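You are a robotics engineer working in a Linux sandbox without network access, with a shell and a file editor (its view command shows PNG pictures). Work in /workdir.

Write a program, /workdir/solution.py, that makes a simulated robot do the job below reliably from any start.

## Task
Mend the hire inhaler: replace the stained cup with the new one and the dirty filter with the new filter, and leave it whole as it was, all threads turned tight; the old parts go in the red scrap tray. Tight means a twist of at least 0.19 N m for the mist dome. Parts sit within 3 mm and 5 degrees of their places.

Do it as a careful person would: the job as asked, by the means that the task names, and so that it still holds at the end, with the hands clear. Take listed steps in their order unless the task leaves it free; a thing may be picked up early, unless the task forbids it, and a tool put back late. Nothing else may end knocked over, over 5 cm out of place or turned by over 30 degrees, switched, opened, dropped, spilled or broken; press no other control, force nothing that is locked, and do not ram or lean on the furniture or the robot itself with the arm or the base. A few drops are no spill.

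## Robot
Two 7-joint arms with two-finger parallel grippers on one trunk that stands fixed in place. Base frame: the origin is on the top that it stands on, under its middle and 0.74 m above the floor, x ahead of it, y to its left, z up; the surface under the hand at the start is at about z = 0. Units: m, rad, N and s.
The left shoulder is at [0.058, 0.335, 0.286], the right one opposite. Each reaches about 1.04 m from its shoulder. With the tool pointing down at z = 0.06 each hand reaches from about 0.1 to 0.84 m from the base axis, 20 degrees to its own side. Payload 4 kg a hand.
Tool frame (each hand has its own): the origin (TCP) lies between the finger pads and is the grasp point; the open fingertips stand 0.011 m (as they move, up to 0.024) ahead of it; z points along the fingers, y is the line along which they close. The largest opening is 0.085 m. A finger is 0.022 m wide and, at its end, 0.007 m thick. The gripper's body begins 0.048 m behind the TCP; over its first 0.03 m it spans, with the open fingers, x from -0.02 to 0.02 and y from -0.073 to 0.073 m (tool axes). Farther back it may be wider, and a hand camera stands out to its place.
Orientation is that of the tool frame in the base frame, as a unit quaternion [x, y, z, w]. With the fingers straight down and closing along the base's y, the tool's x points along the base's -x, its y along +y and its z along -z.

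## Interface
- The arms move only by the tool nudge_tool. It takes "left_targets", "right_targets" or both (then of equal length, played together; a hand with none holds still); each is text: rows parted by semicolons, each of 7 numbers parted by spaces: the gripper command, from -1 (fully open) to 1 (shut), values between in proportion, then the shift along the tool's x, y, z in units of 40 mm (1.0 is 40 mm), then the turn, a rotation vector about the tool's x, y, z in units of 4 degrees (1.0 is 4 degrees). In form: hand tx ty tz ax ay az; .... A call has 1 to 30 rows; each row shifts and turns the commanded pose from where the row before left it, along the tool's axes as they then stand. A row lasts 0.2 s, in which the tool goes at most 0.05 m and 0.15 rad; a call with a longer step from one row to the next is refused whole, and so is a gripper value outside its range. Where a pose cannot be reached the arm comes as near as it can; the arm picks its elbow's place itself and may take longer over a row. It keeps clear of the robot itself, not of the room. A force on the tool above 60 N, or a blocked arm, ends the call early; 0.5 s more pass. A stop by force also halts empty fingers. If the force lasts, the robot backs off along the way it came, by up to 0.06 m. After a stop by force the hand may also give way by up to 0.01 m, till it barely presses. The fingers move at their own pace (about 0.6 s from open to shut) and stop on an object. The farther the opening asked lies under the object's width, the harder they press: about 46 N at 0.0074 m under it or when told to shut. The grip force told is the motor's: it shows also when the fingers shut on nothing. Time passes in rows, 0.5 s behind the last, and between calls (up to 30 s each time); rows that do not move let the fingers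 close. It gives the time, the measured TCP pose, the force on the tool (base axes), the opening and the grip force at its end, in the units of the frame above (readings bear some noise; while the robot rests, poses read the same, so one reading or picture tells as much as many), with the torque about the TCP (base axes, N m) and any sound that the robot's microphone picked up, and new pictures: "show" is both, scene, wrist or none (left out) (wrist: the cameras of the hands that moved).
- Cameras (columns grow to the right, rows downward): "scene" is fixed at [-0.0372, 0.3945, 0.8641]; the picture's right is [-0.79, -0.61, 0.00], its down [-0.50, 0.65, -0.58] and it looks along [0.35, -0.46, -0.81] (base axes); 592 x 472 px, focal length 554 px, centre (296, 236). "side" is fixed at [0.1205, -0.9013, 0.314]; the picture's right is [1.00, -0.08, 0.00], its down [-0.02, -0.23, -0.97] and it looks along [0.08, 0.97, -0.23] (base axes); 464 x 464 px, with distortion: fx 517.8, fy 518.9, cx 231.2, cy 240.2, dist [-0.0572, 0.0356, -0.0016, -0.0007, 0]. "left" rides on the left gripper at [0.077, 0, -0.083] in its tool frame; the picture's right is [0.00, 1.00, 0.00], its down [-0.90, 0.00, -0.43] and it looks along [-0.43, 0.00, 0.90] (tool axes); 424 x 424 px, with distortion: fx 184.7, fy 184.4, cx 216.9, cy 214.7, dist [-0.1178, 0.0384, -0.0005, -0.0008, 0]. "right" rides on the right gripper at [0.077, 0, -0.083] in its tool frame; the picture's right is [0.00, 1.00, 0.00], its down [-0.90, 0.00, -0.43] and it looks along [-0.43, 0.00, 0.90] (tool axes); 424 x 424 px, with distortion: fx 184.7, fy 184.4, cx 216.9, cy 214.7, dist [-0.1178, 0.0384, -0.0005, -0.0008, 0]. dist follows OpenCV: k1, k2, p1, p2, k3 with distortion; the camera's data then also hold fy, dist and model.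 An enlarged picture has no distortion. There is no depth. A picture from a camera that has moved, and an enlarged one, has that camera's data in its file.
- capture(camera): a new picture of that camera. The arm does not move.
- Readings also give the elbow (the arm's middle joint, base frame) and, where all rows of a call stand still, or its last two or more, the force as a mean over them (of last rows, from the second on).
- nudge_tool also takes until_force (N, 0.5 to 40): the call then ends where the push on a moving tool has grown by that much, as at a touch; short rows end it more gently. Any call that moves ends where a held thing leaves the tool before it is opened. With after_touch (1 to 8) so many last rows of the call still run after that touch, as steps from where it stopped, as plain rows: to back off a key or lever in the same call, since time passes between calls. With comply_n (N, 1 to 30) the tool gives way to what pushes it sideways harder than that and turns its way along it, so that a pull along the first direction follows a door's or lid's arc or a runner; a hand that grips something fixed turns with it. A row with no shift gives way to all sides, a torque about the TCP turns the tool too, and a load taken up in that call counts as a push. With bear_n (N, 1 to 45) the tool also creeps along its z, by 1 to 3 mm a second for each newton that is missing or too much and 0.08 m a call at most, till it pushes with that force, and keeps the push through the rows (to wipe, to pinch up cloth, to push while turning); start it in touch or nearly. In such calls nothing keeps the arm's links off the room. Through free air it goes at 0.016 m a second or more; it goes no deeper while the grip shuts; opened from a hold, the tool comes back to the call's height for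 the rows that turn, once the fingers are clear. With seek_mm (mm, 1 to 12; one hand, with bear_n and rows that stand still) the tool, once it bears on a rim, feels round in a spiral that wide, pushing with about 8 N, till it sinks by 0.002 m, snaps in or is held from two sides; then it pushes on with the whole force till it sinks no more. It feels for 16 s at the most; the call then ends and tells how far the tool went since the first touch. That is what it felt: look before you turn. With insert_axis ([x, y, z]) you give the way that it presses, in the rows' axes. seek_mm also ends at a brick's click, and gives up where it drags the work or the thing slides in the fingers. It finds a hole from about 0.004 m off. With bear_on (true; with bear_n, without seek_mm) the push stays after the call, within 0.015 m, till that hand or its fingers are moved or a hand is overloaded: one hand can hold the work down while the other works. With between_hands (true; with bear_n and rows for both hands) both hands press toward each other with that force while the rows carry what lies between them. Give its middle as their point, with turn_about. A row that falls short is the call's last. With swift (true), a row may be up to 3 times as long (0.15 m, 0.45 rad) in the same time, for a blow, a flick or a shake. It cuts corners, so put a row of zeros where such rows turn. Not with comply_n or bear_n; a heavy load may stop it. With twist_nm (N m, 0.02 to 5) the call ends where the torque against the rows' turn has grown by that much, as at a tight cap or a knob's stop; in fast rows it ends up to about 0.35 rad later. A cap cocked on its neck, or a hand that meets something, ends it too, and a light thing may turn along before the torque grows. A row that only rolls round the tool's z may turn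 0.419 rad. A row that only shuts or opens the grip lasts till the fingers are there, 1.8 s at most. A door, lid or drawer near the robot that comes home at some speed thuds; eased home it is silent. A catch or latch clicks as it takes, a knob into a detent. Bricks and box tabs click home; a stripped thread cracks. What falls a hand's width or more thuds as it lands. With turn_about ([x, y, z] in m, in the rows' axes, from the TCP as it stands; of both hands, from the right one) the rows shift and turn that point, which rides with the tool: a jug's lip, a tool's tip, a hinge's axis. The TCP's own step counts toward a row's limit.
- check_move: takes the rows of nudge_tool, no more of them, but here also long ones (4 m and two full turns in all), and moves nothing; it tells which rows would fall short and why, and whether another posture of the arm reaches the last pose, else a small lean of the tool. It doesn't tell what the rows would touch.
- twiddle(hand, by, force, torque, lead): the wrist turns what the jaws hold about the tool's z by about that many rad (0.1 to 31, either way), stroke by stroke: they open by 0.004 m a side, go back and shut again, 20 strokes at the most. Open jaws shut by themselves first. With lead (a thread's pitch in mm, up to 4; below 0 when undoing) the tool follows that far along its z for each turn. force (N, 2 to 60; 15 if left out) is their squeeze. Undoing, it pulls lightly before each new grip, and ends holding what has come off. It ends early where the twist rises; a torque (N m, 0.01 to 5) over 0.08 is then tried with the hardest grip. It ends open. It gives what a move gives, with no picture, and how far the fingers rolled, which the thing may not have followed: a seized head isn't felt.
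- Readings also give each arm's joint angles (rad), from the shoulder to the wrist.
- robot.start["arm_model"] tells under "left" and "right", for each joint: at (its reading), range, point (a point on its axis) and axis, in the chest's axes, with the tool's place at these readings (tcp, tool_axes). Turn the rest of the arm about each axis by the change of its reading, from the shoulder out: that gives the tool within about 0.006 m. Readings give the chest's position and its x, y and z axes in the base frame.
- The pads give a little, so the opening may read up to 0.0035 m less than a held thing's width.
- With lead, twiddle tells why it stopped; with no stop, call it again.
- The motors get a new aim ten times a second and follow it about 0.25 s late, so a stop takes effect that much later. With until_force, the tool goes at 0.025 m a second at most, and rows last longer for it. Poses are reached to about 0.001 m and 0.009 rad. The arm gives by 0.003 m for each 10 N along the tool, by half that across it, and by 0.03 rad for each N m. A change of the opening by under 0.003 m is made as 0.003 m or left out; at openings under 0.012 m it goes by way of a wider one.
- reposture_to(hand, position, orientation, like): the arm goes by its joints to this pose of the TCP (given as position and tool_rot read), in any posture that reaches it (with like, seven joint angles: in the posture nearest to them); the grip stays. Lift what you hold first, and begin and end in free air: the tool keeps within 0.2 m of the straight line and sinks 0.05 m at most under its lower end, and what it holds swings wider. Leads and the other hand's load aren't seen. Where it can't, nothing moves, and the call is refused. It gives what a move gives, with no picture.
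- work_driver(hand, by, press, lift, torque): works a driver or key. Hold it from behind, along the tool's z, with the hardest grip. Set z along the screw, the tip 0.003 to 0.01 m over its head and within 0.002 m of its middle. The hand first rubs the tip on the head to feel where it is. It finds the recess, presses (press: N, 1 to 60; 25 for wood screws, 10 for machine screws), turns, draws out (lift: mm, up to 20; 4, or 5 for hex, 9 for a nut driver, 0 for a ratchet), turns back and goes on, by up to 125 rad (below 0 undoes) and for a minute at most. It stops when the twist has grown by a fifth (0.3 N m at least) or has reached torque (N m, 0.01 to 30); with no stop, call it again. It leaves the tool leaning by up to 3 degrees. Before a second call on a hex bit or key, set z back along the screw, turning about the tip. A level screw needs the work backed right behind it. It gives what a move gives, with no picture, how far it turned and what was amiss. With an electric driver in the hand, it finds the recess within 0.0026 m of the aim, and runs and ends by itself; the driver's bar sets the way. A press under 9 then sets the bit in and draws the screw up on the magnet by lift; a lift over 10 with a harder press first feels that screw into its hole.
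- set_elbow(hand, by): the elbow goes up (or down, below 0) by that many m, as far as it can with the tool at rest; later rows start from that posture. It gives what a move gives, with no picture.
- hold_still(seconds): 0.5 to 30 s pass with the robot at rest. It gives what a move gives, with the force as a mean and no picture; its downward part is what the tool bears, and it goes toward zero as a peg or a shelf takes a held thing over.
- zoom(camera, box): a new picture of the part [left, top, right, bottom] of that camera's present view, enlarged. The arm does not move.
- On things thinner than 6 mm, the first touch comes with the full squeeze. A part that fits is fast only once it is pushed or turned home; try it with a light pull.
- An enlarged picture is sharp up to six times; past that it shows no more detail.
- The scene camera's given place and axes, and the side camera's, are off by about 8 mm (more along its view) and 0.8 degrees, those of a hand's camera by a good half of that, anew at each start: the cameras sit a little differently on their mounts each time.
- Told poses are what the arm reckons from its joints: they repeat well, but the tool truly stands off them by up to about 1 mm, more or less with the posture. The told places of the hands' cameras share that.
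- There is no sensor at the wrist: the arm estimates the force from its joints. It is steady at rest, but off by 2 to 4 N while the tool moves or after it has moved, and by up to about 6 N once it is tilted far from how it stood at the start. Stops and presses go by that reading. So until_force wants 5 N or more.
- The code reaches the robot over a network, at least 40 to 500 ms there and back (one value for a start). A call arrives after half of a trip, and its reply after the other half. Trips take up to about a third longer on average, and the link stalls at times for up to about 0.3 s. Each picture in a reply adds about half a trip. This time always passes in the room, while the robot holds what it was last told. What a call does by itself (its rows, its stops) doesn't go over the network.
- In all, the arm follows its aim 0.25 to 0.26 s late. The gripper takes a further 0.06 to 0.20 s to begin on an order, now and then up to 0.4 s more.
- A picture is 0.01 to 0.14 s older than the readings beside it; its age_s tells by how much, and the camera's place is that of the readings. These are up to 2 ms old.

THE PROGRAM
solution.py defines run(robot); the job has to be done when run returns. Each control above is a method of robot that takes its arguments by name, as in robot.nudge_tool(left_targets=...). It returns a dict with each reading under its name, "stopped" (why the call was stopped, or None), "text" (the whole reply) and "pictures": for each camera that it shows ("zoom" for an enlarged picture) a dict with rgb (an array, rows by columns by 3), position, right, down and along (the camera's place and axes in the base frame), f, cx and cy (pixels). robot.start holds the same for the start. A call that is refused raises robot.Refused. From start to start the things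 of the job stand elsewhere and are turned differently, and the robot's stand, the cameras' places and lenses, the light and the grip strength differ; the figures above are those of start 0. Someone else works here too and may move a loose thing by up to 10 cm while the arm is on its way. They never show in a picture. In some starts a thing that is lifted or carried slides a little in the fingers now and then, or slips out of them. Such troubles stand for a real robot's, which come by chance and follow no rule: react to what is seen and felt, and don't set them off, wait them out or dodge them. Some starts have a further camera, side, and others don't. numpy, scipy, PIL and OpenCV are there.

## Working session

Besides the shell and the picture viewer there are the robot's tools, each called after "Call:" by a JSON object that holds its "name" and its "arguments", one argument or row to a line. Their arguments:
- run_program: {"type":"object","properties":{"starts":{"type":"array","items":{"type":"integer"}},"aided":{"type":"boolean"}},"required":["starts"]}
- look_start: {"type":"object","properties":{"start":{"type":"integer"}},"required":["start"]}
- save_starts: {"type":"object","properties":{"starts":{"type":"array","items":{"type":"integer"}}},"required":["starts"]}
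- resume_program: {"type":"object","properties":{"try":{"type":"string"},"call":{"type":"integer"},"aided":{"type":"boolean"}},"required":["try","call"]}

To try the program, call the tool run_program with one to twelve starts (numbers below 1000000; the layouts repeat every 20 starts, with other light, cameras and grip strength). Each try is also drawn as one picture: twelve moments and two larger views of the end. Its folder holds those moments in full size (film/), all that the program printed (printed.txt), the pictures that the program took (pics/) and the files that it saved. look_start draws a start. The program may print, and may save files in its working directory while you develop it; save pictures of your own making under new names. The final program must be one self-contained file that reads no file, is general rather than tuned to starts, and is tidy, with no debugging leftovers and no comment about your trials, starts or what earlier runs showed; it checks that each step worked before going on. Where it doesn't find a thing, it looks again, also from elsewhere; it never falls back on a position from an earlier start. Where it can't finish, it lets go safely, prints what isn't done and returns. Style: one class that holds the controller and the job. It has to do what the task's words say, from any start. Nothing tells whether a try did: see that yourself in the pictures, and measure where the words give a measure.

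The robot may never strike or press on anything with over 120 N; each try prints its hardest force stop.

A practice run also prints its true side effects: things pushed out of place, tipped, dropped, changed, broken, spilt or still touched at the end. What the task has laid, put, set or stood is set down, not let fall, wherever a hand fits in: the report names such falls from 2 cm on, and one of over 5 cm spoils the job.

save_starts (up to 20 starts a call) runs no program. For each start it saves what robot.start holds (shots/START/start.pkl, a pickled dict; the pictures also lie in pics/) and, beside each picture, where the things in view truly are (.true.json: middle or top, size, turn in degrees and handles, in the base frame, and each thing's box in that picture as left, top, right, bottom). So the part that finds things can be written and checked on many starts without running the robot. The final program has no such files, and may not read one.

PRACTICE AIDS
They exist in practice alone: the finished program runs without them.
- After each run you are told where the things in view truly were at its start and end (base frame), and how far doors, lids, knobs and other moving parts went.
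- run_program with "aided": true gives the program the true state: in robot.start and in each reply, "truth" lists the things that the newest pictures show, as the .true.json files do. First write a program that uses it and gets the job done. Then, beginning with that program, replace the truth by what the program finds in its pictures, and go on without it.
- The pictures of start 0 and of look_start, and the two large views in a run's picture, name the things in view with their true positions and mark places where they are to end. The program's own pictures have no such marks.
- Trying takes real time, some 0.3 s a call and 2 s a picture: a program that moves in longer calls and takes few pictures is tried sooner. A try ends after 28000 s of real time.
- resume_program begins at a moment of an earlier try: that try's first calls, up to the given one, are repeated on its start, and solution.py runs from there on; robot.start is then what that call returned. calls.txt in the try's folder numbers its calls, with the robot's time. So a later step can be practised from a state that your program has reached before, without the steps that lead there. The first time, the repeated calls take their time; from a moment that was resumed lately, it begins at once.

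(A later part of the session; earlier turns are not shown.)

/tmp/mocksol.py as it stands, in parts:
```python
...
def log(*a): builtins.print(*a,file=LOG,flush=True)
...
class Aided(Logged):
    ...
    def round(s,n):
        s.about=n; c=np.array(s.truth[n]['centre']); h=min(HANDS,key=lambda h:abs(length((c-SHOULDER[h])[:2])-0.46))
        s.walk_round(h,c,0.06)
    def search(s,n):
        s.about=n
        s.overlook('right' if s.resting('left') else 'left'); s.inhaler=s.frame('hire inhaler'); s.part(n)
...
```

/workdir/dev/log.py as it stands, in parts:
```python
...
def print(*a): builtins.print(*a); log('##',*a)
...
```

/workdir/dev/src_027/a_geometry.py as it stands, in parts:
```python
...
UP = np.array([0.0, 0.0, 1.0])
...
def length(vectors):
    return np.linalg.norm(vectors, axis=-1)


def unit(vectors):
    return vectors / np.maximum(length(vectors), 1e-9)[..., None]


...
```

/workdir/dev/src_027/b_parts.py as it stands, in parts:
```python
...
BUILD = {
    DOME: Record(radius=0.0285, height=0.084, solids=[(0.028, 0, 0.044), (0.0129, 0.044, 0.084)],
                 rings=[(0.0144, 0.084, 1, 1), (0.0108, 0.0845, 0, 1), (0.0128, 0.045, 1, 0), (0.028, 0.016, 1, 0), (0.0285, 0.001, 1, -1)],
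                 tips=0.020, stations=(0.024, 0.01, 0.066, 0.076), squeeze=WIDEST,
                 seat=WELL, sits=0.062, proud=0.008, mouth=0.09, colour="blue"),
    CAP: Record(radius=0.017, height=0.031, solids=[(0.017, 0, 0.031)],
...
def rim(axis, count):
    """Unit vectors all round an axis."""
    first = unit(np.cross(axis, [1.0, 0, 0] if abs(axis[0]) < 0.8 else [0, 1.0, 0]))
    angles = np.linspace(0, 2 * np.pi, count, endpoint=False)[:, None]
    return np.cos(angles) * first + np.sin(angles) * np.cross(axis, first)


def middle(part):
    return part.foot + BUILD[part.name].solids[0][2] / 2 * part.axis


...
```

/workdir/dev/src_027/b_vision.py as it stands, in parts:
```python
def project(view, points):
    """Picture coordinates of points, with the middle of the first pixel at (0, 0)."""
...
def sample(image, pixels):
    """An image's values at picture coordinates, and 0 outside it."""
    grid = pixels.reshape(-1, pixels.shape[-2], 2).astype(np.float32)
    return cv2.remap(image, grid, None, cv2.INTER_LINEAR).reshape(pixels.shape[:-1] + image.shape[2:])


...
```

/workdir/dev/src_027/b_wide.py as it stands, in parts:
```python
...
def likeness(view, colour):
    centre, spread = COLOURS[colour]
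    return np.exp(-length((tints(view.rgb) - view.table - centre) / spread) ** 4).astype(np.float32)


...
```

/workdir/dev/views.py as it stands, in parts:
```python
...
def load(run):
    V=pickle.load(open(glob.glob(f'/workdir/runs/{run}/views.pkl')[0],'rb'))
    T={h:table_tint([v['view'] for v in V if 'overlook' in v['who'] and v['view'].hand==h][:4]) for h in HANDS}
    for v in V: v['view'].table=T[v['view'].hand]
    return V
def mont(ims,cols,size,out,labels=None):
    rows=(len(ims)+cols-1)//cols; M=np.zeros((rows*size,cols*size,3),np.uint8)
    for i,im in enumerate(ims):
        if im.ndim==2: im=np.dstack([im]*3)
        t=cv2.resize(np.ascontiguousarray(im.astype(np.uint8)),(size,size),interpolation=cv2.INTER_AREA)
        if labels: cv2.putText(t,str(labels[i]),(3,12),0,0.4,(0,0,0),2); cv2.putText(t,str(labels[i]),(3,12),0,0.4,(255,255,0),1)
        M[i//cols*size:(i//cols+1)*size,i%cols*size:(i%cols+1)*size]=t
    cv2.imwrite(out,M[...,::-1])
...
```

```bash
cd /workdir; for s in 105; do echo == $s; grep -E 'put_cap_on.*(grasp/set_jaws|release/set_jaws|set_down/lower |insert/lower )|FIT.*filter' runs/026_start$s/log.txt | sed -E 's/q=\[[^]]*\]//; s/gf=[0-9.]*//; s/put_cap_on.take_for_seat.stand_free.//; s/T=\[[^]]*\]//' | cut -c1-170 | head -44; done
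```

```text
== 105
   FIT examine/recognise filter cap m=1.91 moved [0.5, 0.3, -0.1] tilt 0 err ([-0.0, 1.4, 0.5], 0)
   FIT grasp/recognise filter cap m=1.37 moved [0.5, 0.4, -0.1] tilt 0 err ([0.4, 1.8, 0.4], 0)
   FIT find/find filter cap m=1.49 moved [ 0.5176 -0.0776  0.0176] tilt 91 err ([-1.4, -0.1, 0.1], 90)
   FIT examine/recognise dirty filter m=1.36 moved [0.6, -1.2, -0.0] tilt 0 err ([-1.5, -0.4, 0.0], 0)
   FIT grasp/recognise dirty filter m=1.24 moved [0.6, 0.6, 0.0] tilt 0 err ([-0.9, 0.3, -0.0], 0)
   FIT examine/recognise dirty filter m=1.76 moved [0.0, -0.2, -0.0] tilt 0 err ([-0.4, 0.8, 0.0], 0)
   FIT examine/recognise new filter m=1.58 moved [1.3, -1.6, -0.0] tilt 0 err ([-0.1, -1.8, 0.0], 0)
   FIT grasp/recognise new filter m=0.97 moved [-0.6, 0.2, -0.0] tilt 0 err ([-0.7, -1.6, 0.0], 0)
   FIT find/find new filter m=1.25 moved [0.1847 0.1638 0.0098] tilt 90 err ([-1.5, 0.1, -0.3], 90)
   FIT examine/recognise new filter m=1.77 moved [0.6, 0.3, -0.2] tilt 90 err ([-0.4, 0.8, 0.6], 90)
   FIT grasp/recognise new filter m=0.80 moved [-1.1, 1.0, 0.6] tilt 90 err ([-1.4, 1.2, 1.3], 90)
   FIT examine/recognise new filter m=1.59 moved [0.5, -0.0, 0.0] tilt 0 err ([0.5, -1.8, -0.0], 180)
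   FIT grasp/recognise new filter m=0.86 moved [0.4, 0.4, -0.0] tilt 0 err ([0.9, -1.5, 0.0], 180)
   FIT insert/measure_seat filter's socket m=0.96 moved [-0.4, -0.4, 0.0] tilt 0 err [0.9, -1.4, -0.0]
   FIT insert/measure_load new filter m=0.58 moved [-0.0, -0.0, -0.8] tilt 0 err ([0.6, -0.4, -0.8], 180)
   FIT insert/measure_load new filter m=0.96 moved [0.0, 0.0, 0.8] tilt 0 err ([0.8, -1.0, -0.2], 180)
   FIT examine/recognise new filter m=1.66 moved [-0.5, 0.4, 0.0] tilt 0 err ([-0.3, -1.5, -0.0], 180)
   FIT examine/recognise filter cap m=1.64 moved [-0.0, 0.2, -0.0] tilt 91 err ([0.4, -1.1, -0.1], 90)
   FIT grasp/recognise filter cap m=1.61 moved [-0.5, 0.1, -0.5] tilt 91 err ([-0.1, -1.0, -0.4], 90)
549 grasp/set_jaws t=929 l p=[ 0.4909 -0.0868  0.0288] y=19.1 l=-45.3 F=[-0.3, 0.2, 2.2]  o=0.0328    
558 park/set_down/lower t=945 l p=[ 0.4887 -0.1016  0.0279] y=-170.0 l=45.9 F=[0.2, 0.3, 1.4]  o=0.0328   {'until_force': 6} ["stopped in row 10 (left hand): the force on
561 park/set_down/release/set_jaws t=948 l p=[ 0.4891 -0.1019  0.0278] y=-170.0 l=45.4 F=[0.3, 0.3, 0.3]  o=0.0468    
   FIT examine/recognise filter cap m=1.67 moved [0.2, -1.4, 0.0] tilt 0 err ([0.1, -1.5, 0.5], 180)
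   FIT grasp/recognise filter cap m=1.23 moved [-0.5, 0.2, -0.0] tilt 0 err ([-0.4, -1.3, 0.5], 180)
575 put_cap_on/take_for_seat/grasp/set_jaws t=974 r p=[ 0.5003 -0.099   0.0279] y=30.1 l=-0.0 F=[1.4, -0.4, 2.6]  o=0.0341    
   FIT insert/measure_seat filter's socket m=0.99 moved [-0.1, 0.0, 0.0] tilt 0 err [0.8, -1.4, -0.0]
   FIT insert/measure_load filter cap m=1.20 moved [-0.0, 0.0, -0.2] tilt 0 err ([-0.1, -1.3, -0.8], 180)
   FIT insert/measure_load filter cap m=1.08 moved [0.0, -0.0, -0.9] tilt 0 err ([0.5, -1.5, -1.1], 180)
586 put_cap_on/insert/lower t=986 r p=[0.3436 0.0282 0.1072] y=49.9 l=-0.4 F=[1.5, -0.1, 3.0]  o=0.0341   {'until_force': 9} ["stopped in row 3 (right hand): the force on
588 put_cap_on/insert/lower t=988 r p=[0.3437 0.0288 0.1043] y=49.9 l=-0.4 F=[1.4, 0.0, 5.6]  o=0.0341   {'until_force': 9} ["stopped in row 4 (right hand): the force on 
   FIT insert/measure_seat filter's socket m=0.95 moved [-0.1, -0.1, -0.0] tilt 0 err [0.7, -1.5, -0.0]
   FIT insert/measure_load filter cap m=1.09 moved [-0.0, -0.0, 0.1] tilt 0 err ([-0.3, -1.3, -0.1], 180)
   FIT insert/measure_load filter cap m=1.04 moved [0.0, 0.0, -0.4] tilt 0 err ([-0.2, -1.6, -0.4], 180)
601 put_cap_on/insert/lower t=1000 r p=[0.3431 0.0284 0.1065] y=50.3 l=-0.4 F=[1.4, -1.0, 2.7]  o=0.0341   {'until_force': 9} ["stopped in row 3 (right hand): the force o
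603 put_cap_on/insert/lower t=1002 r p=[0.3431 0.0286 0.1042] y=50.3 l=0.1 F=[0.7, -1.4, 4.5]  o=0.0341   {'until_force': 9} ["stopped in row 3 (right hand): the force on
605 put_cap_on/insert/lower t=1004 r p=[0.3439 0.0291 0.1025] y=50.2 l=-0.0 F=[2.5, -0.8, 6.6]  o=0.0335   {'until_force': 9} ["stopped in row 3 (right hand): the force o
   FIT insert/measure_seat filter's socket m=0.98 moved [0.2, 0.0, -0.0] tilt 0 err [0.9, -1.5, -0.0]
   FIT insert/measure_load filter cap m=1.03 moved [-0.0, -0.0, -0.7] tilt 0 err ([-0.5, -0.7, 0.4], 180)
   FIT insert/measure_load filter cap m=0.99 moved [0.0, 0.0, -0.2] tilt 0 err ([-0.4, -1.5, -0.9], 180)
618 put_cap_on/insert/lower t=1016 r p=[0.3434 0.0297 0.1046] y=49.8 l=-0.1 F=[0.9, -0.7, 3.3]  o=0.0335   {'until_force': 9} ["stopped in row 4 (right hand): the force o
620 put_cap_on/insert/lower t=1018 r p=[0.3437 0.0307 0.1022] y=49.9 l=-0.1 F=[0.7, -0.4, 6.3]  o=0.0335   {'until_force': 9} ["stopped in row 4 (right hand): the force o
   FIT insert/measure_seat filter's socket m=0.98 moved [-0.1, -0.2, 0.0] tilt 0 err [0.8, -1.7, 0.0]
   FIT insert/measure_load filter cap m=1.03 moved [0.0, 0.0, -0.6] tilt 0 err ([-0.3, -1.3, -0.4], 179)
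   FIT insert/measure_load filter cap m=1.08 moved [0.0, 0.0, -0.0] tilt 0 err ([-0.5, -1.2, -0.8], 179)
```

```bash
cd /workdir; awk '$1>=754 && $1<=812' runs/026_start101/log.txt | sed -E 's/q=\[[^]]*\]//; s/gf=[0-9.]*//; s/put_cap_on.take_for_seat.stand_free.//; s/T=\[[^]]*\]//; s/F=\[[^]]*\]//' | cut -c1-150 | head -60
```

```text
754 grasp/set_jaws t=1349 l p=[0.3591 0.2718 0.0284] y=89.9 l=45.0   o=0.0328    
755 lift/rise t=1350 l p=[0.3592 0.272  0.0402] y=89.8 l=45.0   o=0.0328    
757 park/is_bare/peer/travel t=1358 l p=[0.4309 0.305  0.0875] y=-100.7 l=-14.3   o=0.0328    
758 park/is_bare/peer/travel t=1359 l p=[0.4174 0.2881 0.068 ] y=-109.9 l=-17.0   o=0.0328    
759    picture 159 park/is_bare/peer
761 park/is_bare/peer/travel t=1369 l p=[ 0.3741 -0.1433  0.2624] y=36.5 l=-11.1   o=0.0328    
762 park/is_bare/peer/travel t=1371 l p=[ 0.4214 -0.134   0.0679] y=40.4 l=-17.3   o=0.0328    
763    picture 160 park/is_bare/peer
765 park/is_bare/peer/travel t=1374 l p=[ 0.355  -0.1458  0.0681] y=29.7 l=-17.2   o=0.0328    
766    picture 161 park/is_bare/peer
768 park/is_bare/peer/travel t=1377 l p=[ 0.2914 -0.1374  0.0687] y=19.9 l=-17.3   o=0.0328    
769    picture 162 park/is_bare/peer
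771 park/is_bare/peer/travel t=1382 l p=[ 0.4718 -0.1377  0.0672] y=20.0 l=-17.2   o=0.0328    
772    picture 163 park/is_bare/peer
774 park/is_bare/peer/travel t=1385 l p=[ 0.3912 -0.178   0.0683] y=20.0 l=-17.2   o=0.0328    
775    picture 164 park/is_bare/peer
777 park/is_bare/peer/travel t=1388 l p=[ 0.3287 -0.1887  0.0675] y=9.8 l=-17.2   o=0.0328    
778    picture 165 park/is_bare/peer
780 park/is_bare/peer/travel t=1393 l p=[ 0.4484 -0.18    0.0677] y=-0.1 l=-17.0   o=0.0328    
781    picture 166 park/is_bare/peer
783 park/is_bare/peer/travel t=1401 l p=[ 0.2104 -0.0685  0.1562] y=170.0 l=-17.3   o=0.0328    
784 park/is_bare/peer/travel t=1402 l p=[ 0.2105 -0.0695  0.0679] y=170.1 l=-17.2   o=0.0328    
785    picture 167 park/is_bare/peer
787 park/is_bare/peer/travel t=1408 l p=[ 0.438  -0.1712  0.0676] y=-110.2 l=-17.2   o=0.0328    
788    picture 168 park/is_bare/peer
790 park/is_bare/peer/travel t=1413 l p=[ 0.1302 -0.1304  0.0678] y=170.2 l=-17.3   o=0.0328    
791    picture 169 park/is_bare/peer
793 park/is_bare/peer/travel t=1422 l p=[ 0.2133 -0.083   0.1608] y=1.2 l=-16.7   o=0.0328    
794 park/is_bare/peer/travel t=1424 l p=[ 0.1587 -0.0257  0.0665] y=49.8 l=-17.6   o=0.0328    
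795    picture 170 park/is_bare/peer
797 park/is_bare/peer/travel t=1432 l p=[ 0.3976 -0.212   0.0686] y=-109.8 l=-17.3   o=0.0328    
798    picture 171 park/is_bare/peer
800 park/is_bare/peer/travel t=1438 l p=[ 0.1289 -0.1968  0.0679] y=160.0 l=-17.1   o=0.0328    
801    picture 172 park/is_bare/peer
803 park/is_bare/peer/travel t=1446 l p=[0.3758 0.1157 0.1879] y=-9.9 l=4.4   o=0.0328    
804 park/is_bare/peer/travel t=1450 l p=[0.3757 0.1944 0.1139] y=99.7 l=16.8   o=0.0328    
805    picture 173 park/is_bare/peer
807 park/set_down/travel t=1453 l p=[0.3585 0.2909 0.0689] y=100.1 l=45.0   o=0.0328    
808 park/set_down t=1454 l p=[0.358  0.292  0.0611] y=100.0 l=45.1   o=0.0328    
809 park/set_down/lower t=1457 l p=[0.3585 0.292  0.0282] y=100.0 l=45.1   o=0.0328   {'until_force': 6} ["stopped in row 10 (left hand): the force on
810 park/set_down/lower/gives_way t=1458 l p=[0.3583 0.2917 0.0281] y=99.9 l=45.2   o=0.0328    
811 park/set_down/lower/ease t=1459 l p=[0.3582 0.2916 0.0281] y=100.0 l=45.1   o=0.0328    
812 park/set_down/release/set_jaws t=1460 l p=[0.3582 0.2917 0.0281] y=100.0 l=45.1   o=0.0467    
```

```bash
cd /workdir/dev; cat > t1.py <<'EOF'
from views import *
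V=pickle.load(open('/workdir/runs/026_start101/views.pkl','rb'))
ims=[];L=[]
for i in (159,160,161,167,169,173):
    v=V[i]; view=v['view']; spot=v['points'][0]*[1,1,0]
    pts=spot + np.linspace(0.005, 0.05, 10)[:, None, None] * rim(UP, 36)
    bad=sample(1 - likeness(view, "table"), project(view, pts)) > 0.9
    im=view.rgb.copy()
    for q,b in zip(project(view,pts).reshape(-1,2),bad.ravel()): cv2.circle(im,tuple(q.round().astype(int).tolist()),2,(255,0,0) if b else (0,255,0),-1)
    ims.append(im); L.append(f'{i} {bad.mean():.3f}')
mont(ims,3,330,'/tmp/a.png',L)
EOF
OMP_NUM_THREADS=1 python3 t1.py
```

```text
(no output)
```

View /tmp/a.png

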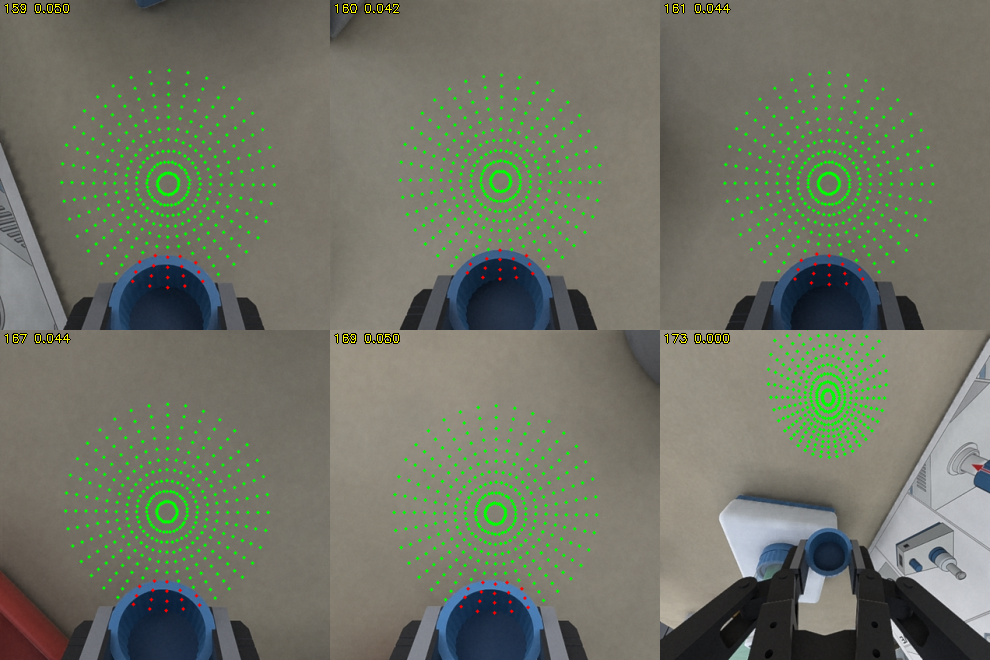

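```bash
cd /workdir/dev; grep -B14 'FIT find/find filter cap' ../runs/026_start101/log.txt ../runs/026_start105/log.txt ../runs/026_start108/log.txt | grep picture | cut -c1-120; grep -B3 'FIT examine/recognise filter cap' ../runs/026_start105/log.txt | grep picture | head -4; grep -h 'FOUND filter cap\|FOUND new cup\|FOUND stained' ../runs/02[46]_*/log.txt | cut -c1-150
```

```text
../runs/026_start101/log.txt-261    picture 53 take_cap_off/find/find/look_over/overlook
../runs/026_start101/log.txt-264    picture 54 take_cap_off/find/find/look_over/overlook
../runs/026_start101/log.txt-267    picture 55 take_cap_off/find/find/look_over/overlook
../runs/026_start101/log.txt-270    picture 56 take_cap_off/find/find/walk_round
../runs/026_start101/log.txt-273    picture 57 take_cap_off/find/find/walk_round
../runs/026_start101/log.txt-276    picture 58 take_cap_off/find/find/walk_round
../runs/026_start105/log.txt-303    picture 64 take_cap_off/find/find/look_over/overlook
../runs/026_start105/log.txt-306    picture 65 take_cap_off/find/find/look_over/overlook
../runs/026_start105/log.txt-311    picture 66 take_cap_off/find/find/walk_round
../runs/026_start105/log.txt-314    picture 67 take_cap_off/find/find/walk_round
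../runs/026_start105/log.txt-317    picture 68 take_cap_off/find/find/walk_round
../runs/026_start108/log.txt-205    picture 40 take_cap_off/find/find/look_over/overlook
../runs/026_start108/log.txt-208    picture 41 take_cap_off/find/find/look_over/overlook
../runs/026_start108/log.txt-211    picture 42 take_cap_off/find/find/look_over/overlook
../runs/026_start108/log.txt-214    picture 43 take_cap_off/find/find/walk_round
../runs/026_start108/log.txt-217    picture 44 take_cap_off/find/find/walk_round
../runs/026_start108/log.txt-220    picture 45 take_cap_off/find/find/walk_round
248    picture 56 take_cap_off/aim_at/examine/peer
542    picture 107 put_cap_on/take_for_seat/stand_free/aim_at/examine/peer
568    picture 110 put_cap_on/take_for_seat/aim_at/examine/peer
681    picture 131 put_cap_on/take_for_seat/aim_at/examine/peer
## FOUND filter cap (array([ 0.33 , -0.041,  0.07 ]), array([0., 0., 1.])) true ([0.331, -0.041, 0.072], 0)
## FOUND new cup (array([0.004, 0.089, 0.018]), array([-0.65, -0.76,  0.  ])) true ([0.006, 0.089, 0.018], 90)
## FOUND stained cup (array([ 0.305, -0.114,  0.018]), array([ 0.6 , -0.8 ,  0.02])) true ([0.306, -0.114, 0.018], 90)
## FOUND filter cap (array([ 0.272, -0.085,  0.017]), array([ 1.  ,  0.07, -0.02])) true ([0.273, -0.085, 0.017], 90)
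## FOUND new cup (array([0.158, 0.257, 0.019]), array([0., 0., 1.])) true ([0.159, 0.256, 0.019], 0)
## FOUND stained cup (array([0.208, 0.076, 0.071]), array([0., 0., 1.])) true ([0.207, 0.076, 0.071], 0)
## FOUND stained cup (array([ 0.337, -0.323,  0.023]), array([0., 0., 1.])) true ([0.337, -0.323, 0.023], 0)
## FOUND filter cap (array([ 0.267, -0.108,  0.017]), array([-0.74,  0.67,  0.02])) true ([0.267, -0.108, 0.017], 90)
## FOUND stained cup (array([ 0.298, -0.105,  0.018]), array([ 0.92, -0.4 , -0.01])) true ([0.298, -0.106, 0.018], 90)
## FOUND filter cap (array([ 0.515, -0.291,  0.017]), array([0.89, 0.45, 0.02])) true ([0.516, -0.292, 0.017], 90)
## FOUND stained cup (array([ 0.26 , -0.153,  0.018]), array([-1.  ,  0.03,  0.01])) true ([0.26, -0.153, 0.018], 90)
## FOUND filter cap (array([ 0.276, -0.124,  0.017]), array([ 1.  , -0.08, -0.02])) true ([0.276, -0.124, 0.017], 90)
## FOUND new cup (array([0.224, 0.011, 0.018]), array([-0.97, -0.22, -0.02])) true ([0.224, 0.011, 0.018], 90)
## FOUND new cup None true ([0.161, -0.16, 0.038], 0)
## FOUND new cup (array([0.264, 0.425, 0.018]), array([ 1.  ,  0.02, -0.01])) true ([0.264, 0.425, 0.018], 90)
## FOUND stained cup (array([0.311, 0.078, 0.084]), array([-0.32,  0.48,  0.82])) true ([0.311, 0.077, 0.083], 35)
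## FOUND filter cap (array([ 0.282, -0.051,  0.016]), array([-0., -0., -1.])) true ([0.282, -0.051, 0.016], 180)
## FOUND new cup (array([0.205, 0.293, 0.019]), array([-0., -0., -1.])) true ([0.205, 0.294, 0.019], 180)
## FOUND filter cap (array([ 0.101, -0.018,  0.016]), array([-0., -0., -1.])) true ([0.101, -0.018, 0.016], 180)
## FOUND new cup (array([0.301, 0.216, 0.018]), array([-1.  , -0.07, -0.01])) true ([0.3, 0.216, 0.018], 90)
## FOUND new cup None true ([0.24, 0.273, 0.035], 1)
## FOUND new cup (array([ 0.461, -0.463,  0.019]), array([-0., -0., -1.])) true ([0.461, -0.463, 0.019], 180)
## FOUND new cup (array([0.016, 0.075, 0.019]), array([-0., -0., -1.])) true ([0.063, 0.126, 0.019], 0)
## FOUND new cup None true ([0.528, -0.299, 0.037], 90)
## FOUND new cup (array([ 0.165, -0.385,  0.019]), array([0., 0., 1.])) true ([0.164, -0.386, 0.019], 0)
## FOUND stained cup (array([0.378, 0.138, 0.085]), array([-0.21,  0.76,  0.61])) true ([0.378, 0.137, 0.084], 53)
## FOUND filter cap (array([ 0.329, -0.05 ,  0.077]), array([-0.05, -0.55,  0.84])) true ([0.329, -0.051, 0.078], 34)
## FOUND new cup (array([0.171, 0.   , 0.018]), array([-0.97, -0.23,  0.  ])) true ([0.171, 0.0, 0.018], 90)
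## FOUND new cup (array([ 0.321, -0.112,  0.018]), array([-0.78, -0.63, -0.  ])) true ([0.321, -0.112, 0.018], 90)
## FOUND stained cup (array([ 0.253, -0.101,  0.019]), array([0., 0., 1.])) true ([0.254, -0.101, 0.019], 0)
## FOUND filter cap (array([ 0.302, -0.068,  0.017]), array([-0.67, -0.74, -0.02])) true ([0.303, -0.068, 0.017], 90)
## FOUND stained cup (array([0.211, 0.058, 0.093]), array([0., 0., 1.])) true ([0.211, 0.058, 0.093], 0)
## FOUND stained cup (array([ 0.306, -0.158,  0.019]), array([0., 0., 1.])) true ([0.306, -0.158, 0.019], 0)
## FOUND filter cap (array([ 0.219, -0.055,  0.016]), array([-0., -0., -1.])) true ([0.219, -0.056, 0.016], 180)
## FOUND stained cup (array([0.304, 0.022, 0.069]), array([0., 0., 1.])) true ([0.305, 0.021, 0.071], 0)
## FOUND filter cap (array([ 0.503, -0.083,  0.017]), array([-0.94, -0.33, -0.01])) true ([0.503, -0.084, 0.017], 90)
## FOUND stained cup (array([ 0.066, -0.175,  0.018]), array([-0.49, -0.87, -0.01])) true ([0.066, -0.175, 0.018], 90)
## FOUND filter cap (array([ 0.229, -0.179,  0.016]), array([-0., -0., -1.])) true ([0.377, -0.138, 0.071], 0)
## FOUND new cup (array([0.25 , 0.015, 0.019]), array([0., 0., 1.])) true ([0.236, 0.03, 0.019], 0)
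## FOUND filter cap (array([0.177, 0.012, 0.016]), array([-0., -0., -1.])) true ([0.176, 0.012, 0.016], 180)
## FOUND new cup (array([0.258, 0.263, 0.019]), array([-0., -0., -1.])) true ([0.258, 0.263, 0.019], 180)
## FOUND filter cap (array([0.248, 0.018, 0.016]), array([-0., -0., -1.])) true ([0.248, 0.019, 0.016], 180)
## FOUND new cup (array([0.332, 0.256, 0.018]), array([-0.72,  0.69, -0.02])) true ([0.332, 0.257, 0.018], 90)
## FOUND new cup (array([0.032, 0.188, 0.019]), array([-0., -0., -1.])) true ([0.032, 0.189, 0.019], 180)
## FOUND stained cup (array([0.386, 0.119, 0.094]), array([0., 0., 1.])) true ([0.387, 0.118, 0.093], 0)
```

```bash
cd /workdir/dev; cat > t1.py <<'EOF'
from views import *
ims=[];L=[]
def crop(v,im,c,r):
    q=project(v,np.array(c)); R=int(r*v.focal[0]/length(np.array(c)-v.position))
    return cv2.getRectSubPix(im,(2*R,2*R),tuple(q.tolist()))
for run,idx,c in (('026_start101',(56,57,58),[0.303,-0.068,0.017]),('026_start105',(66,67,68),[0.503,-0.084,0.017]),('026_start108',(43,44,45),[0.176,0.012,0.016]),('026_start105',(107,),[0.503,-0.084,0.017]),('026_start105',(110,111),[0.5,-0.099,0.016])):
    V=pickle.load(open(f'/workdir/runs/{run}/views.pkl','rb'))
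    for i in idx: ims.append(crop(V[i]['view'],V[i]['view'].rgb,c,0.032)); L.append(f'{run[-3:]} {i}')
mont(ims,6,210,'/tmp/a.png',L)
EOF
OMP_NUM_THREADS=1 python3 t1.py
```

```text
(no output)
```

View /tmp/a.png

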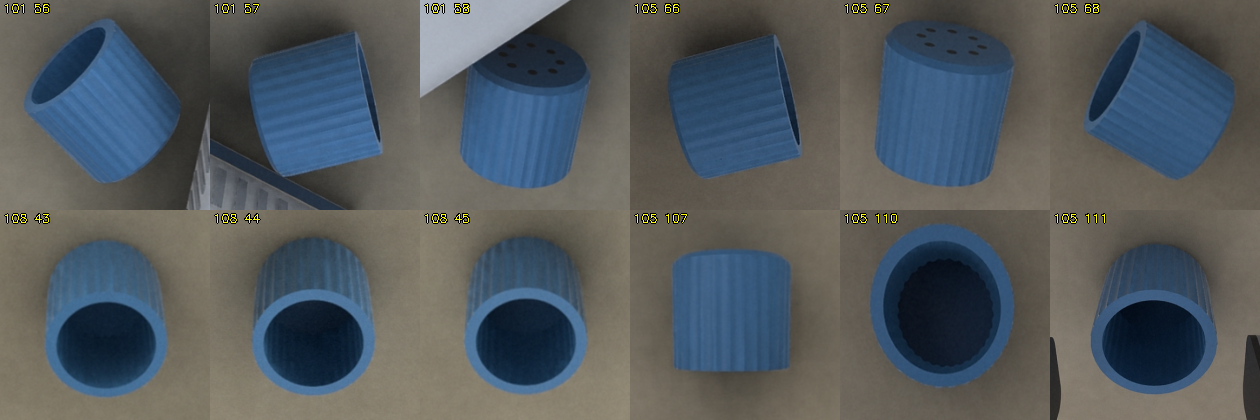

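```bash
cd /workdir; for s in 103 104; do echo == $s; grep -E '^## |(put_dome_on|take_dome_off).*stand_free.*(grasp/set_jaws|release/set_jaws|set_down/lower )|FIT.*(find|examine).*mist dome|let_go.*(release/set_jaws|set_down/lower )' runs/026_start$s/log.txt | sed -E 's/q=\[[^]]*\]//; s/gf=[0-9.]*//; s/put_dome_on.take_for_seat.stand_free.//; s/T=\[[^]]*\]//' | cut -c1-150 | head -56; done
```

```text
== 103
## DROPS ['new filter', 'mist dome', 'stained cup', 'dirty filter']
   FIT examine/recognise mist dome m=1.87 moved [0.4, -0.0, -0.0] tilt 0 err ([-0.6, -0.0, 0.0], 0)
## DROP mist dome [ 0.0798 -0.0811  0.1442]
## Trouble: the mist dome slipped out of the fingers.
   FIT find/find mist dome m=1.36 moved [0.0889 0.0027 0.0369] tilt 105 err ([0.3, 1.3, -1.0], 106)
## FOUND mist dome (array([0.092, 0.03 , 0.031]), array([ 0.11,  0.96, -0.25])) true ([0.092, 0.031, 0.029], 106)
## DROP stained cup [0.2122 0.0487 0.1524]
## Trouble: the stained cup slipped out of the fingers.
## FOUND stained cup (array([0.211, 0.058, 0.093]), array([0., 0., 1.])) true ([0.211, 0.058, 0.093], 0)
   FIT examine/recognise mist dome m=1.45 moved [-0.5, 0.4, 0.1] tilt 105 err ([-2.2, 0.2, -1.9], 106)
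336 grasp/set_jaws t=572 r p=[0.0966 0.0679 0.0353] y=83.4 l=7.6 F=[0.6, 0.2, 0.3]  o=0.0252    
349 park/set_down/lower t=608 r p=[0.2483 0.2869 0.0353] y=-50.0 l=9.2 F=[0.8, -0.2, 0.2]  o=0.0252   {'until_force': 6} ["stopped in row 10 (right ha
352 park/set_down/release/set_jaws t=611 r p=[0.2483 0.287  0.0353] y=-50.0 l=9.2 F=[1.0, 0.2, 0.0]  o=0.0392    
   FIT examine/recognise mist dome m=1.59 moved [-0.6, 0.7, 0.2] tilt 106 err ([-1.0, -0.3, -2.1], 106)
366 grasp/set_jaws t=645 l p=[0.2269 0.3112 0.0432] y=-50.1 l=45.0 F=[-1.1, -1.2, 0.5]  o=0.0555    
394 park/set_down/lower t=695 l p=[ 0.1106 -0.1962  0.0437] y=20.0 l=44.9 F=[-0.8, -1.9, 4.2]  o=0.0551   {'until_force': 6} ["stopped in row 10 (left
397 park/set_down/release/set_jaws t=698 l p=[ 0.1106 -0.1963  0.0436] y=20.0 l=44.9 F=[-0.8, -2.1, 3.7]  o=0.0688    
   FIT examine/recognise mist dome m=1.56 moved [-0.5, 1.0, 0.2] tilt 106 err ([-0.8, 1.0, -2.2], 106)
408 grasp/set_jaws t=721 l p=[ 0.1118 -0.1964  0.0398] y=19.9 l=52.7 F=[-1.8, -1.2, 2.7]  o=0.0551    
451 park/set_down/lower t=815 l p=[0.2999 0.3497 0.0415] y=-90.0 l=52.4 F=[-0.2, 0.3, -1.3]  o=0.0551   {'until_force': 6} ["stopped in row 10 (left h
454 park/set_down/release/set_jaws t=818 l p=[0.3002 0.3483 0.0412] y=-90.0 l=52.8 F=[0.4, 0.8, -1.6]  o=0.0692    
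   FIT examine/recognise mist dome m=1.12 moved [-1.0, 0.1, 0.3] tilt 106 err ([-1.2, -0.2, -2.0], 106)
465 grasp/set_jaws t=843 l p=[0.2996 0.3498 0.0417] y=-90.1 l=45.2 F=[-0.4, 0.2, -0.7]  o=0.0551    
495 park/set_down/lower t=901 l p=[ 0.11   -0.1965  0.0513] y=20.2 l=45.3 F=[-1.6, 0.5, 3.0]  o=0.0548   {'until_force': 6} ["stopped in row 8 (left h
498 park/set_down/release/set_jaws t=904 l p=[ 0.1099 -0.1964  0.0512] y=20.1 l=45.2 F=[-1.2, 0.7, 2.7]  o=0.0688    
## Trouble: the mist dome can't be stood upright.
   FIT examine/recognise mist dome m=1.55 moved [1.0, -2.1, -0.3] tilt 106 err ([-1.1, 0.6, -2.1], 107)
510 grasp/set_jaws t=929 l p=[ 0.1124 -0.1931  0.04  ] y=20.0 l=52.6 F=[-2.1, 0.7, 2.4]  o=0.0551    
553 park/set_down/lower t=1025 l p=[0.2995 0.3485 0.0477] y=-90.1 l=53.0 F=[-0.5, 0.5, -2.6]  o=0.0551   {'until_force': 6} ["stopped in row 8 (left h
556 park/set_down/release/set_jaws t=1028 l p=[0.2991 0.3482 0.0476] y=-90.2 l=52.8 F=[-0.8, 1.6, -2.0]  o=0.0688    
   FIT examine/recognise mist dome m=1.12 moved [-0.3, 0.0, 0.1] tilt 106 err ([-1.4, -1.2, -2.0], 107)
567 grasp/set_jaws t=1052 l p=[0.2989 0.3485 0.0417] y=-89.9 l=45.0 F=[0.0, 0.6, -1.5]  o=0.0551    
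597 park/set_down/lower t=1111 l p=[ 0.1099 -0.1965  0.0494] y=19.9 l=45.0 F=[-1.6, 1.1, 2.8]  o=0.0548   {'until_force': 6} ["stopped in row 8 (left 
600 park/set_down/release/set_jaws t=1114 l p=[ 0.1102 -0.1961  0.0492] y=19.8 l=44.9 F=[-2.1, 0.3, 2.2]  o=0.0688    
   FIT examine/recognise mist dome m=1.56 moved [1.0, 0.3, -0.3] tilt 106 err ([-0.3, 0.9, -2.3], 107)
611 grasp/set_jaws t=1137 l p=[ 0.1135 -0.195   0.0397] y=19.8 l=52.4 F=[-2.9, -0.3, 3.8]  o=0.0551    
655 park/set_down/lower t=1236 l p=[0.3006 0.3479 0.0391] y=-90.4 l=52.4 F=[0.7, 1.0, 1.5]  o=0.0551   {'until_force': 6} ["stopped in row 10 (left ha
658 park/set_down/release/set_jaws t=1239 l p=[0.3005 0.3481 0.039 ] y=-90.3 l=52.4 F=[0.3, 1.3, 0.3]  o=0.0692    
   FIT examine/recognise mist dome m=1.13 moved [-1.9, -0.3, 0.6] tilt 106 err ([-1.2, -0.7, -2.1], 107)
669 grasp/set_jaws t=1262 l p=[0.3008 0.3506 0.0417] y=-90.2 l=45.0 F=[-0.9, -0.4, 1.5]  o=0.0551    
697 park/set_down/lower t=1311 l p=[ 0.1098 -0.1966  0.0459] y=19.8 l=44.9 F=[-0.3, 1.3, 2.3]  o=0.0548   {'until_force': 6} ["stopped in row 10 (left
700 park/set_down/release/set_jaws t=1314 l p=[ 0.1103 -0.1965  0.0456] y=19.8 l=44.8 F=[-1.0, 0.4, 1.9]  o=0.0688    
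## Trouble: the mist dome can't be stood upright.
   FIT examine/recognise mist dome m=1.56 moved [-0.8, 1.3, 0.2] tilt 106 err ([-0.1, 0.4, -2.4], 108)
712 grasp/set_jaws t=1338 l p=[ 0.113  -0.1968  0.0402] y=19.6 l=52.5 F=[-2.2, 0.2, 3.0]  o=0.0551    
754 park/set_down/lower t=1432 l p=[0.3003 0.3476 0.0569] y=-90.3 l=52.8 F=[1.7, 0.4, -0.6]  o=0.0548   {'until_force': 6} ["stopped in row 6 (left ha
## Trouble: something is in the way of the mist dome.
795 let_go/park/set_down/lower t=1506 l p=[0.3002 0.348  0.0578] y=-90.3 l=52.7 F=[0.7, 0.6, -1.7]  o=0.0548   {'until_force': 6} ["stopped in row 6 (
## Trouble: something is in the way of the mist dome.
836 let_go/park/set_down/lower t=1579 l p=[0.2993 0.3483 0.067 ] y=-89.8 l=52.5 F=[2.0, 1.4, -1.8]  o=0.0548   {'until_force': 6} ["stopped in row 3 (
## Trouble: something is in the way of the mist dome.
877 let_go/park/set_down/lower t=1653 l p=[0.3006 0.3478 0.067 ] y=-90.0 l=52.6 F=[1.1, 1.2, -1.0]  o=0.0548   {'until_force': 6} ["stopped in row 3 (
## Trouble: something is in the way of the mist dome.
   FIT examine/recognise mist dome m=1.36 moved [-14.2, -1.8, 4.4] tilt 106 err ([-0.9, -0.4, -2.1], 107)
   FIT examine/recognise mist dome m=1.12 moved [-0.4, 0.2, 0.1] tilt 106 err ([-1.3, -0.2, -2.0], 107)
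897 grasp/set_jaws t=1696 l p=[0.3014 0.3618 0.0399] y=-91.5 l=52.4 F=[2.0, 1.8, -1.6]  o=0.0551    
== 104
## DROPS ['mist dome', 'filter cap', 'stained cup', 'dirty filter']
   FIT examine/recognise mist dome m=1.91 moved [0.1, -0.3, 0.0] tilt 0 err ([1.0, 0.5, -0.0], 0)
## DROP mist dome [0.294  0.0847 0.1653]
## Trouble: the mist dome slipped out of the fingers.
   FIT find/find mist dome m=1.43 moved [ 0.1371 -0.0852  0.0369] tilt 105 err ([0.4, -0.5, -1.0], 106)
## FOUND mist dome (array([ 0.153, -0.063,  0.031]), array([ 0.57,  0.78, -0.25])) true ([0.154, -0.063, 0.029], 106)
## DROP stained cup [ 0.3161 -0.1509  0.1721]
## Trouble: the stained cup slipped out of the fingers.
## FOUND stained cup (array([ 0.306, -0.158,  0.019]), array([0., 0., 1.])) true ([0.306, -0.158, 0.019], 0)
## DROP filter cap [ 0.3065 -0.149   0.1492]
## Trouble: the filter cap slipped out of the fingers.
## FOUND filter cap (array([ 0.219, -0.055,  0.016]), array([-0., -0., -1.])) true ([0.219, -0.056, 0.016], 180)
   FIT examine/recognise mist dome m=1.48 moved [-0.3, 0.1, 0.0] tilt 105 err ([0.5, 0.6, -2.1], 106)
345 grasp/set_jaws t=620 l p=[ 0.1514 -0.0669  0.0403] y=-126.4 l=0.1 F=[0.3, 1.1, 1.6]  o=0.0552    
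353 park/set_down/lower t=630 l p=[ 0.1424 -0.1196  0.0408] y=-179.8 l=-1.1 F=[1.4, 2.3, 1.7]  o=0.0552   {'until_force': 6} ["stopped in row 10 (left
356 park/set_down/release/set_jaws t=634 l p=[ 0.1423 -0.1202  0.0396] y=-179.8 l=-1.1 F=[-0.3, 1.6, 0.9]  o=0.0687    
   FIT examine/recognise mist dome m=1.21 moved [-0.7, 1.2, 0.2] tilt 106 err ([-2.3, -0.0, -1.7], 106)
367 grasp/set_jaws t=667 l p=[ 0.1518 -0.1212  0.0414] y=0.3 l=45.0 F=[-0.2, 3.5, 1.2]  o=0.0552    
422 park/set_down/lower t=773 l p=[ 0.4086 -0.162   0.0592] y=-169.8 l=45.1 F=[-0.8, 0.0, 1.8]  o=0.0547   {'until_force': 6} ["stopped in row 6 (left
## Trouble: something is in the way of the mist dome.
486 let_go/park/set_down/lower t=898 l p=[ 0.4894 -0.2168  0.0698] y=160.2 l=45.3 F=[-0.6, 2.4, 1.4]  o=0.0547   {'until_force': 6} ["stopped in row 4
## Trouble: something is in the way of the mist dome.
551 let_go/park/set_down/lower t=1013 l p=[ 0.4896 -0.2387  0.0759] y=170.0 l=45.1 F=[-0.6, 3.4, 1.8]  o=0.0547   {'until_force': 6} ["stopped in row 
## Trouble: something is in the way of the mist dome.
616 let_go/park/set_down/lower t=1130 l p=[ 0.4892 -0.2386  0.0757] y=169.8 l=45.3 F=[-0.9, 2.5, 1.2]  o=0.0547   {'until_force': 6} ["stopped in row 
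## Trouble: something is in the way of the mist dome.
   FIT examine/recognise mist dome m=0.40 moved [4.8, 4.5, 1.5] tilt 106 err ([5.7, -0.0, 27.6], 180)
## Trouble: the mist dome is not where it was.
   FIT find/find mist dome m=0.49 moved [ 0.2101 -0.0424  0.0132] tilt 38 err ([251.3, 190.7, -69.4], 180)
   FIT find/find mist dome m=0.68 moved [0.3062 0.1019 0.0558] tilt 18 err ([-371.1, -61.9, 106.7], 180)
   FIT find/find mist dome m=1.44 moved [ 0.4863 -0.2381  0.0857] tilt 179 err ([-1.3, -0.5, -1.3], 180)
## FOUND mist dome (array([ 0.487, -0.238,  0.056]), array([-0., -0., -1.])) true ([0.486, -0.239, 0.056], 180)
   FIT examine/recognise mist dome m=1.83 moved [0.9, -0.2, -0.3] tilt 180 err ([0.8, 0.7, -0.3], 180)
704 grasp/set_jaws t=1342 r p=[ 0.4801 -0.231   0.0677] y=130.2 l=60.0 F=[-1.1, 3.9, 0.6]  o=0.0568    
## Trouble: the mist dome slipped out of the fingers.
   FIT find/find mist dome m=1.41 moved [0.2228 0.2612 0.0371] tilt 105 err ([-1.4, -0.9, -0.3], 106)
## FOUND mist dome (array([0.227, 0.234, 0.031]), array([ 0.14, -0.96, -0.26])) true ([0.227, 0.233, 0.029], 106)
   FIT examine/recognise mist dome m=1.48 moved [-0.6, 0.4, -0.0] tilt 105 err ([0.9, 0.2, -2.2], 106)
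794 grasp/set_jaws t=1527 r p=[0.2262 0.2382 0.0421] y=98.5 l=-0.2 F=[0.5, -0.9, 0.9]  o=0.0552    
802 park/set_down/lower t=1539 r p=[0.2218 0.2398 0.0425] y=169.8 l=-0.7 F=[-0.9, 0.5, 0.5]  o=0.0552   {'until_force': 6} ["stopped in row 10 (right 
805 park/set_down/release/set_jaws t=1542 r p=[0.2221 0.2394 0.0422] y=170.2 l=-1.0 F=[0.6, -0.8, 0.8]  o=0.0692    
   FIT examine/recognise mist dome m=1.58 moved [-0.5, 0.0, 0.2] tilt 106 err ([-2.1, 0.1, -1.8], 106)
819 grasp/set_jaws t=1580 l p=[0.2321 0.2383 0.0417] y=-9.9 l=44.8 F=[-0.7, 1.8, 1.7]  o=0.0552    
880 park/set_down/lower t=1702 l p=[ 0.4892 -0.2158  0.0553] y=159.9 l=44.6 F=[-2.1, 0.7, 0.3]  o=0.0552   {'until_force': 6} ["stopped in row 7 (left
## Trouble: something is in the way of the mist dome.
944 let_go/park/set_down/lower t=1807 l p=[ 0.4889 -0.2387  0.0621] y=169.8 l=45.0 F=[-1.1, 1.3, 0.2]  o=0.0547   {'until_force': 6} ["stopped in row 
## Trouble: something is in the way of the mist dome.
1008 let_go/park/set_down/lower t=1914 l p=[ 0.4891 -0.2385  0.0657] y=169.8 l=44.6 F=[0.1, 0.7, 1.4]  o=0.0547   {'until_force': 6} ["stopped in row 
## Trouble: something is in the way of the mist dome.
1072 let_go/park/set_down/lower t=2020 l p=[ 0.4889 -0.2384  0.0654] y=169.8 l=44.8 F=[-0.2, 0.7, 0.6]  o=0.0547   {'until_force': 6} ["stopped in row
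## Trouble: something is in the way of the mist dome.
   FIT examine/recognise mist dome m=1.50 moved [3.5, 10.0, 1.1] tilt 106 err ([0.9, 0.0, -2.2], 106)
   FIT examine/recognise mist dome m=1.50 moved [-0.1, 0.2, -0.0] tilt 106 err ([0.8, 0.1, -2.2], 106)
1092 grasp/set_jaws t=2070 l p=[ 0.4914 -0.2442  0.0398] y=-19.4 l=-52.8 F=[-1.3, 0.2, 0.3]  o=0.0552    
1101 park/set_down/lower t=2086 l p=[ 0.3504 -0.1222  0.0328] y=-169.8 l=53.4 F=[-1.6, -0.3, 1.0]  o=0.0552   {'until_force': 6} ["stopped in row 10 (
1104 park/set_down/release/set_jaws t=2090 l p=[ 0.3504 -0.1221  0.0326] y=-169.9 l=53.1 F=[-2.1, -0.5, -0.8]  o=0.0692    
```

```bash
cd /workdir/dev; cat > t_ends_collect.py <<'EOF'
from views import *
import re
out=[]
for f in sorted(glob.glob('/workdir/runs/02[346]_*/log.txt')):
    run=f.split('/')[-2]; V=None; pics=[]
    lines=open(f).read().split('\n')
    for i,l in enumerate(lines):
        m=re.search(r'picture (\d+) (\S+)',l)
        if m: pics.append((int(m[1]),m[2]))
        m=re.match(r'   FIT (\S+) (filter cap|new cup|stained cup) m=(\S+)',l)
        if m and os.path.exists(f.replace('log.txt','views.pkl')):
            if V is None: V=pickle.load(open(f.replace('log.txt','views.pkl'),'rb'))
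            n=m[2]
            if 'find' in m[1] and float(m[3])>0.88 and 'FOUND' in lines[i+2]:
                vs=[V[k]['view'] for k,w in pics if 'walk_round' in w]
                a=re.findall(r'array\(\[([^]]*)\]',lines[i+2])
                if len(a)==2:
                    c,ax=[np.array([float(x) for x in s.split(',')]) for s in a]; ax=unit(ax)
                    out.append(dict(run=run,kind='find',views=vs,part=Record(name=n,foot=c-BUILD[n].height/2*ax,axis=ax),truth=V[pics[-1][0]]['truth'].get(n)))
            elif 'recognise' in m[1] and float(m[3])>0.55 and sum(o['run']==run and o['part'].name==n and o['kind']!='find' for o in out)<7:
                v=V[pics[-1][0]]
                if n in v['fresh'] and n in v['parts']: out.append(dict(run=run,kind=m[1],views=[v['view']],part=v['parts'][n],truth=v['truth'][n]))
        if l.startswith('   FIT'): pics=[]
    del V
pickle.dump(out,open('/tmp/ends.pkl','wb')); print(len(out),sum(o['kind']=='find' for o in out))
print([o['truth'] for o in out if o['kind']=='find'][2])
def crop(v,im,c,r):
    q=project(v,np.array(c)); R=int(r*v.focal[0]/length(np.array(c)-v.position))
    return cv2.getRectSubPix(im,(2*R,2*R),tuple(q.tolist()))
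ims=[];L=[]
for o in [o for o in out if o['kind']=='find' and 'cup' in o['part'].name][::3][:8]:
    for v in o['views'][:3]: ims.append(crop(v,v.rgb,middle(o['part']),0.035)); L.append(o['run'][-3:]+' %d'%o['truth']['tilt'])
mont(ims,6,190,'/tmp/a.png',L)
EOF
OMP_NUM_THREADS=1 python3 t_ends_collect.py
```

```text
324 42
{'name': 'stained cup', 'centre': [0.306, -0.114, 0.018], 'size': [0.036, 0.036, 0.038], 'yaw': -143.0, 'tilt': 90, 'foot_top_z': [-0.005, 0.041]}
```

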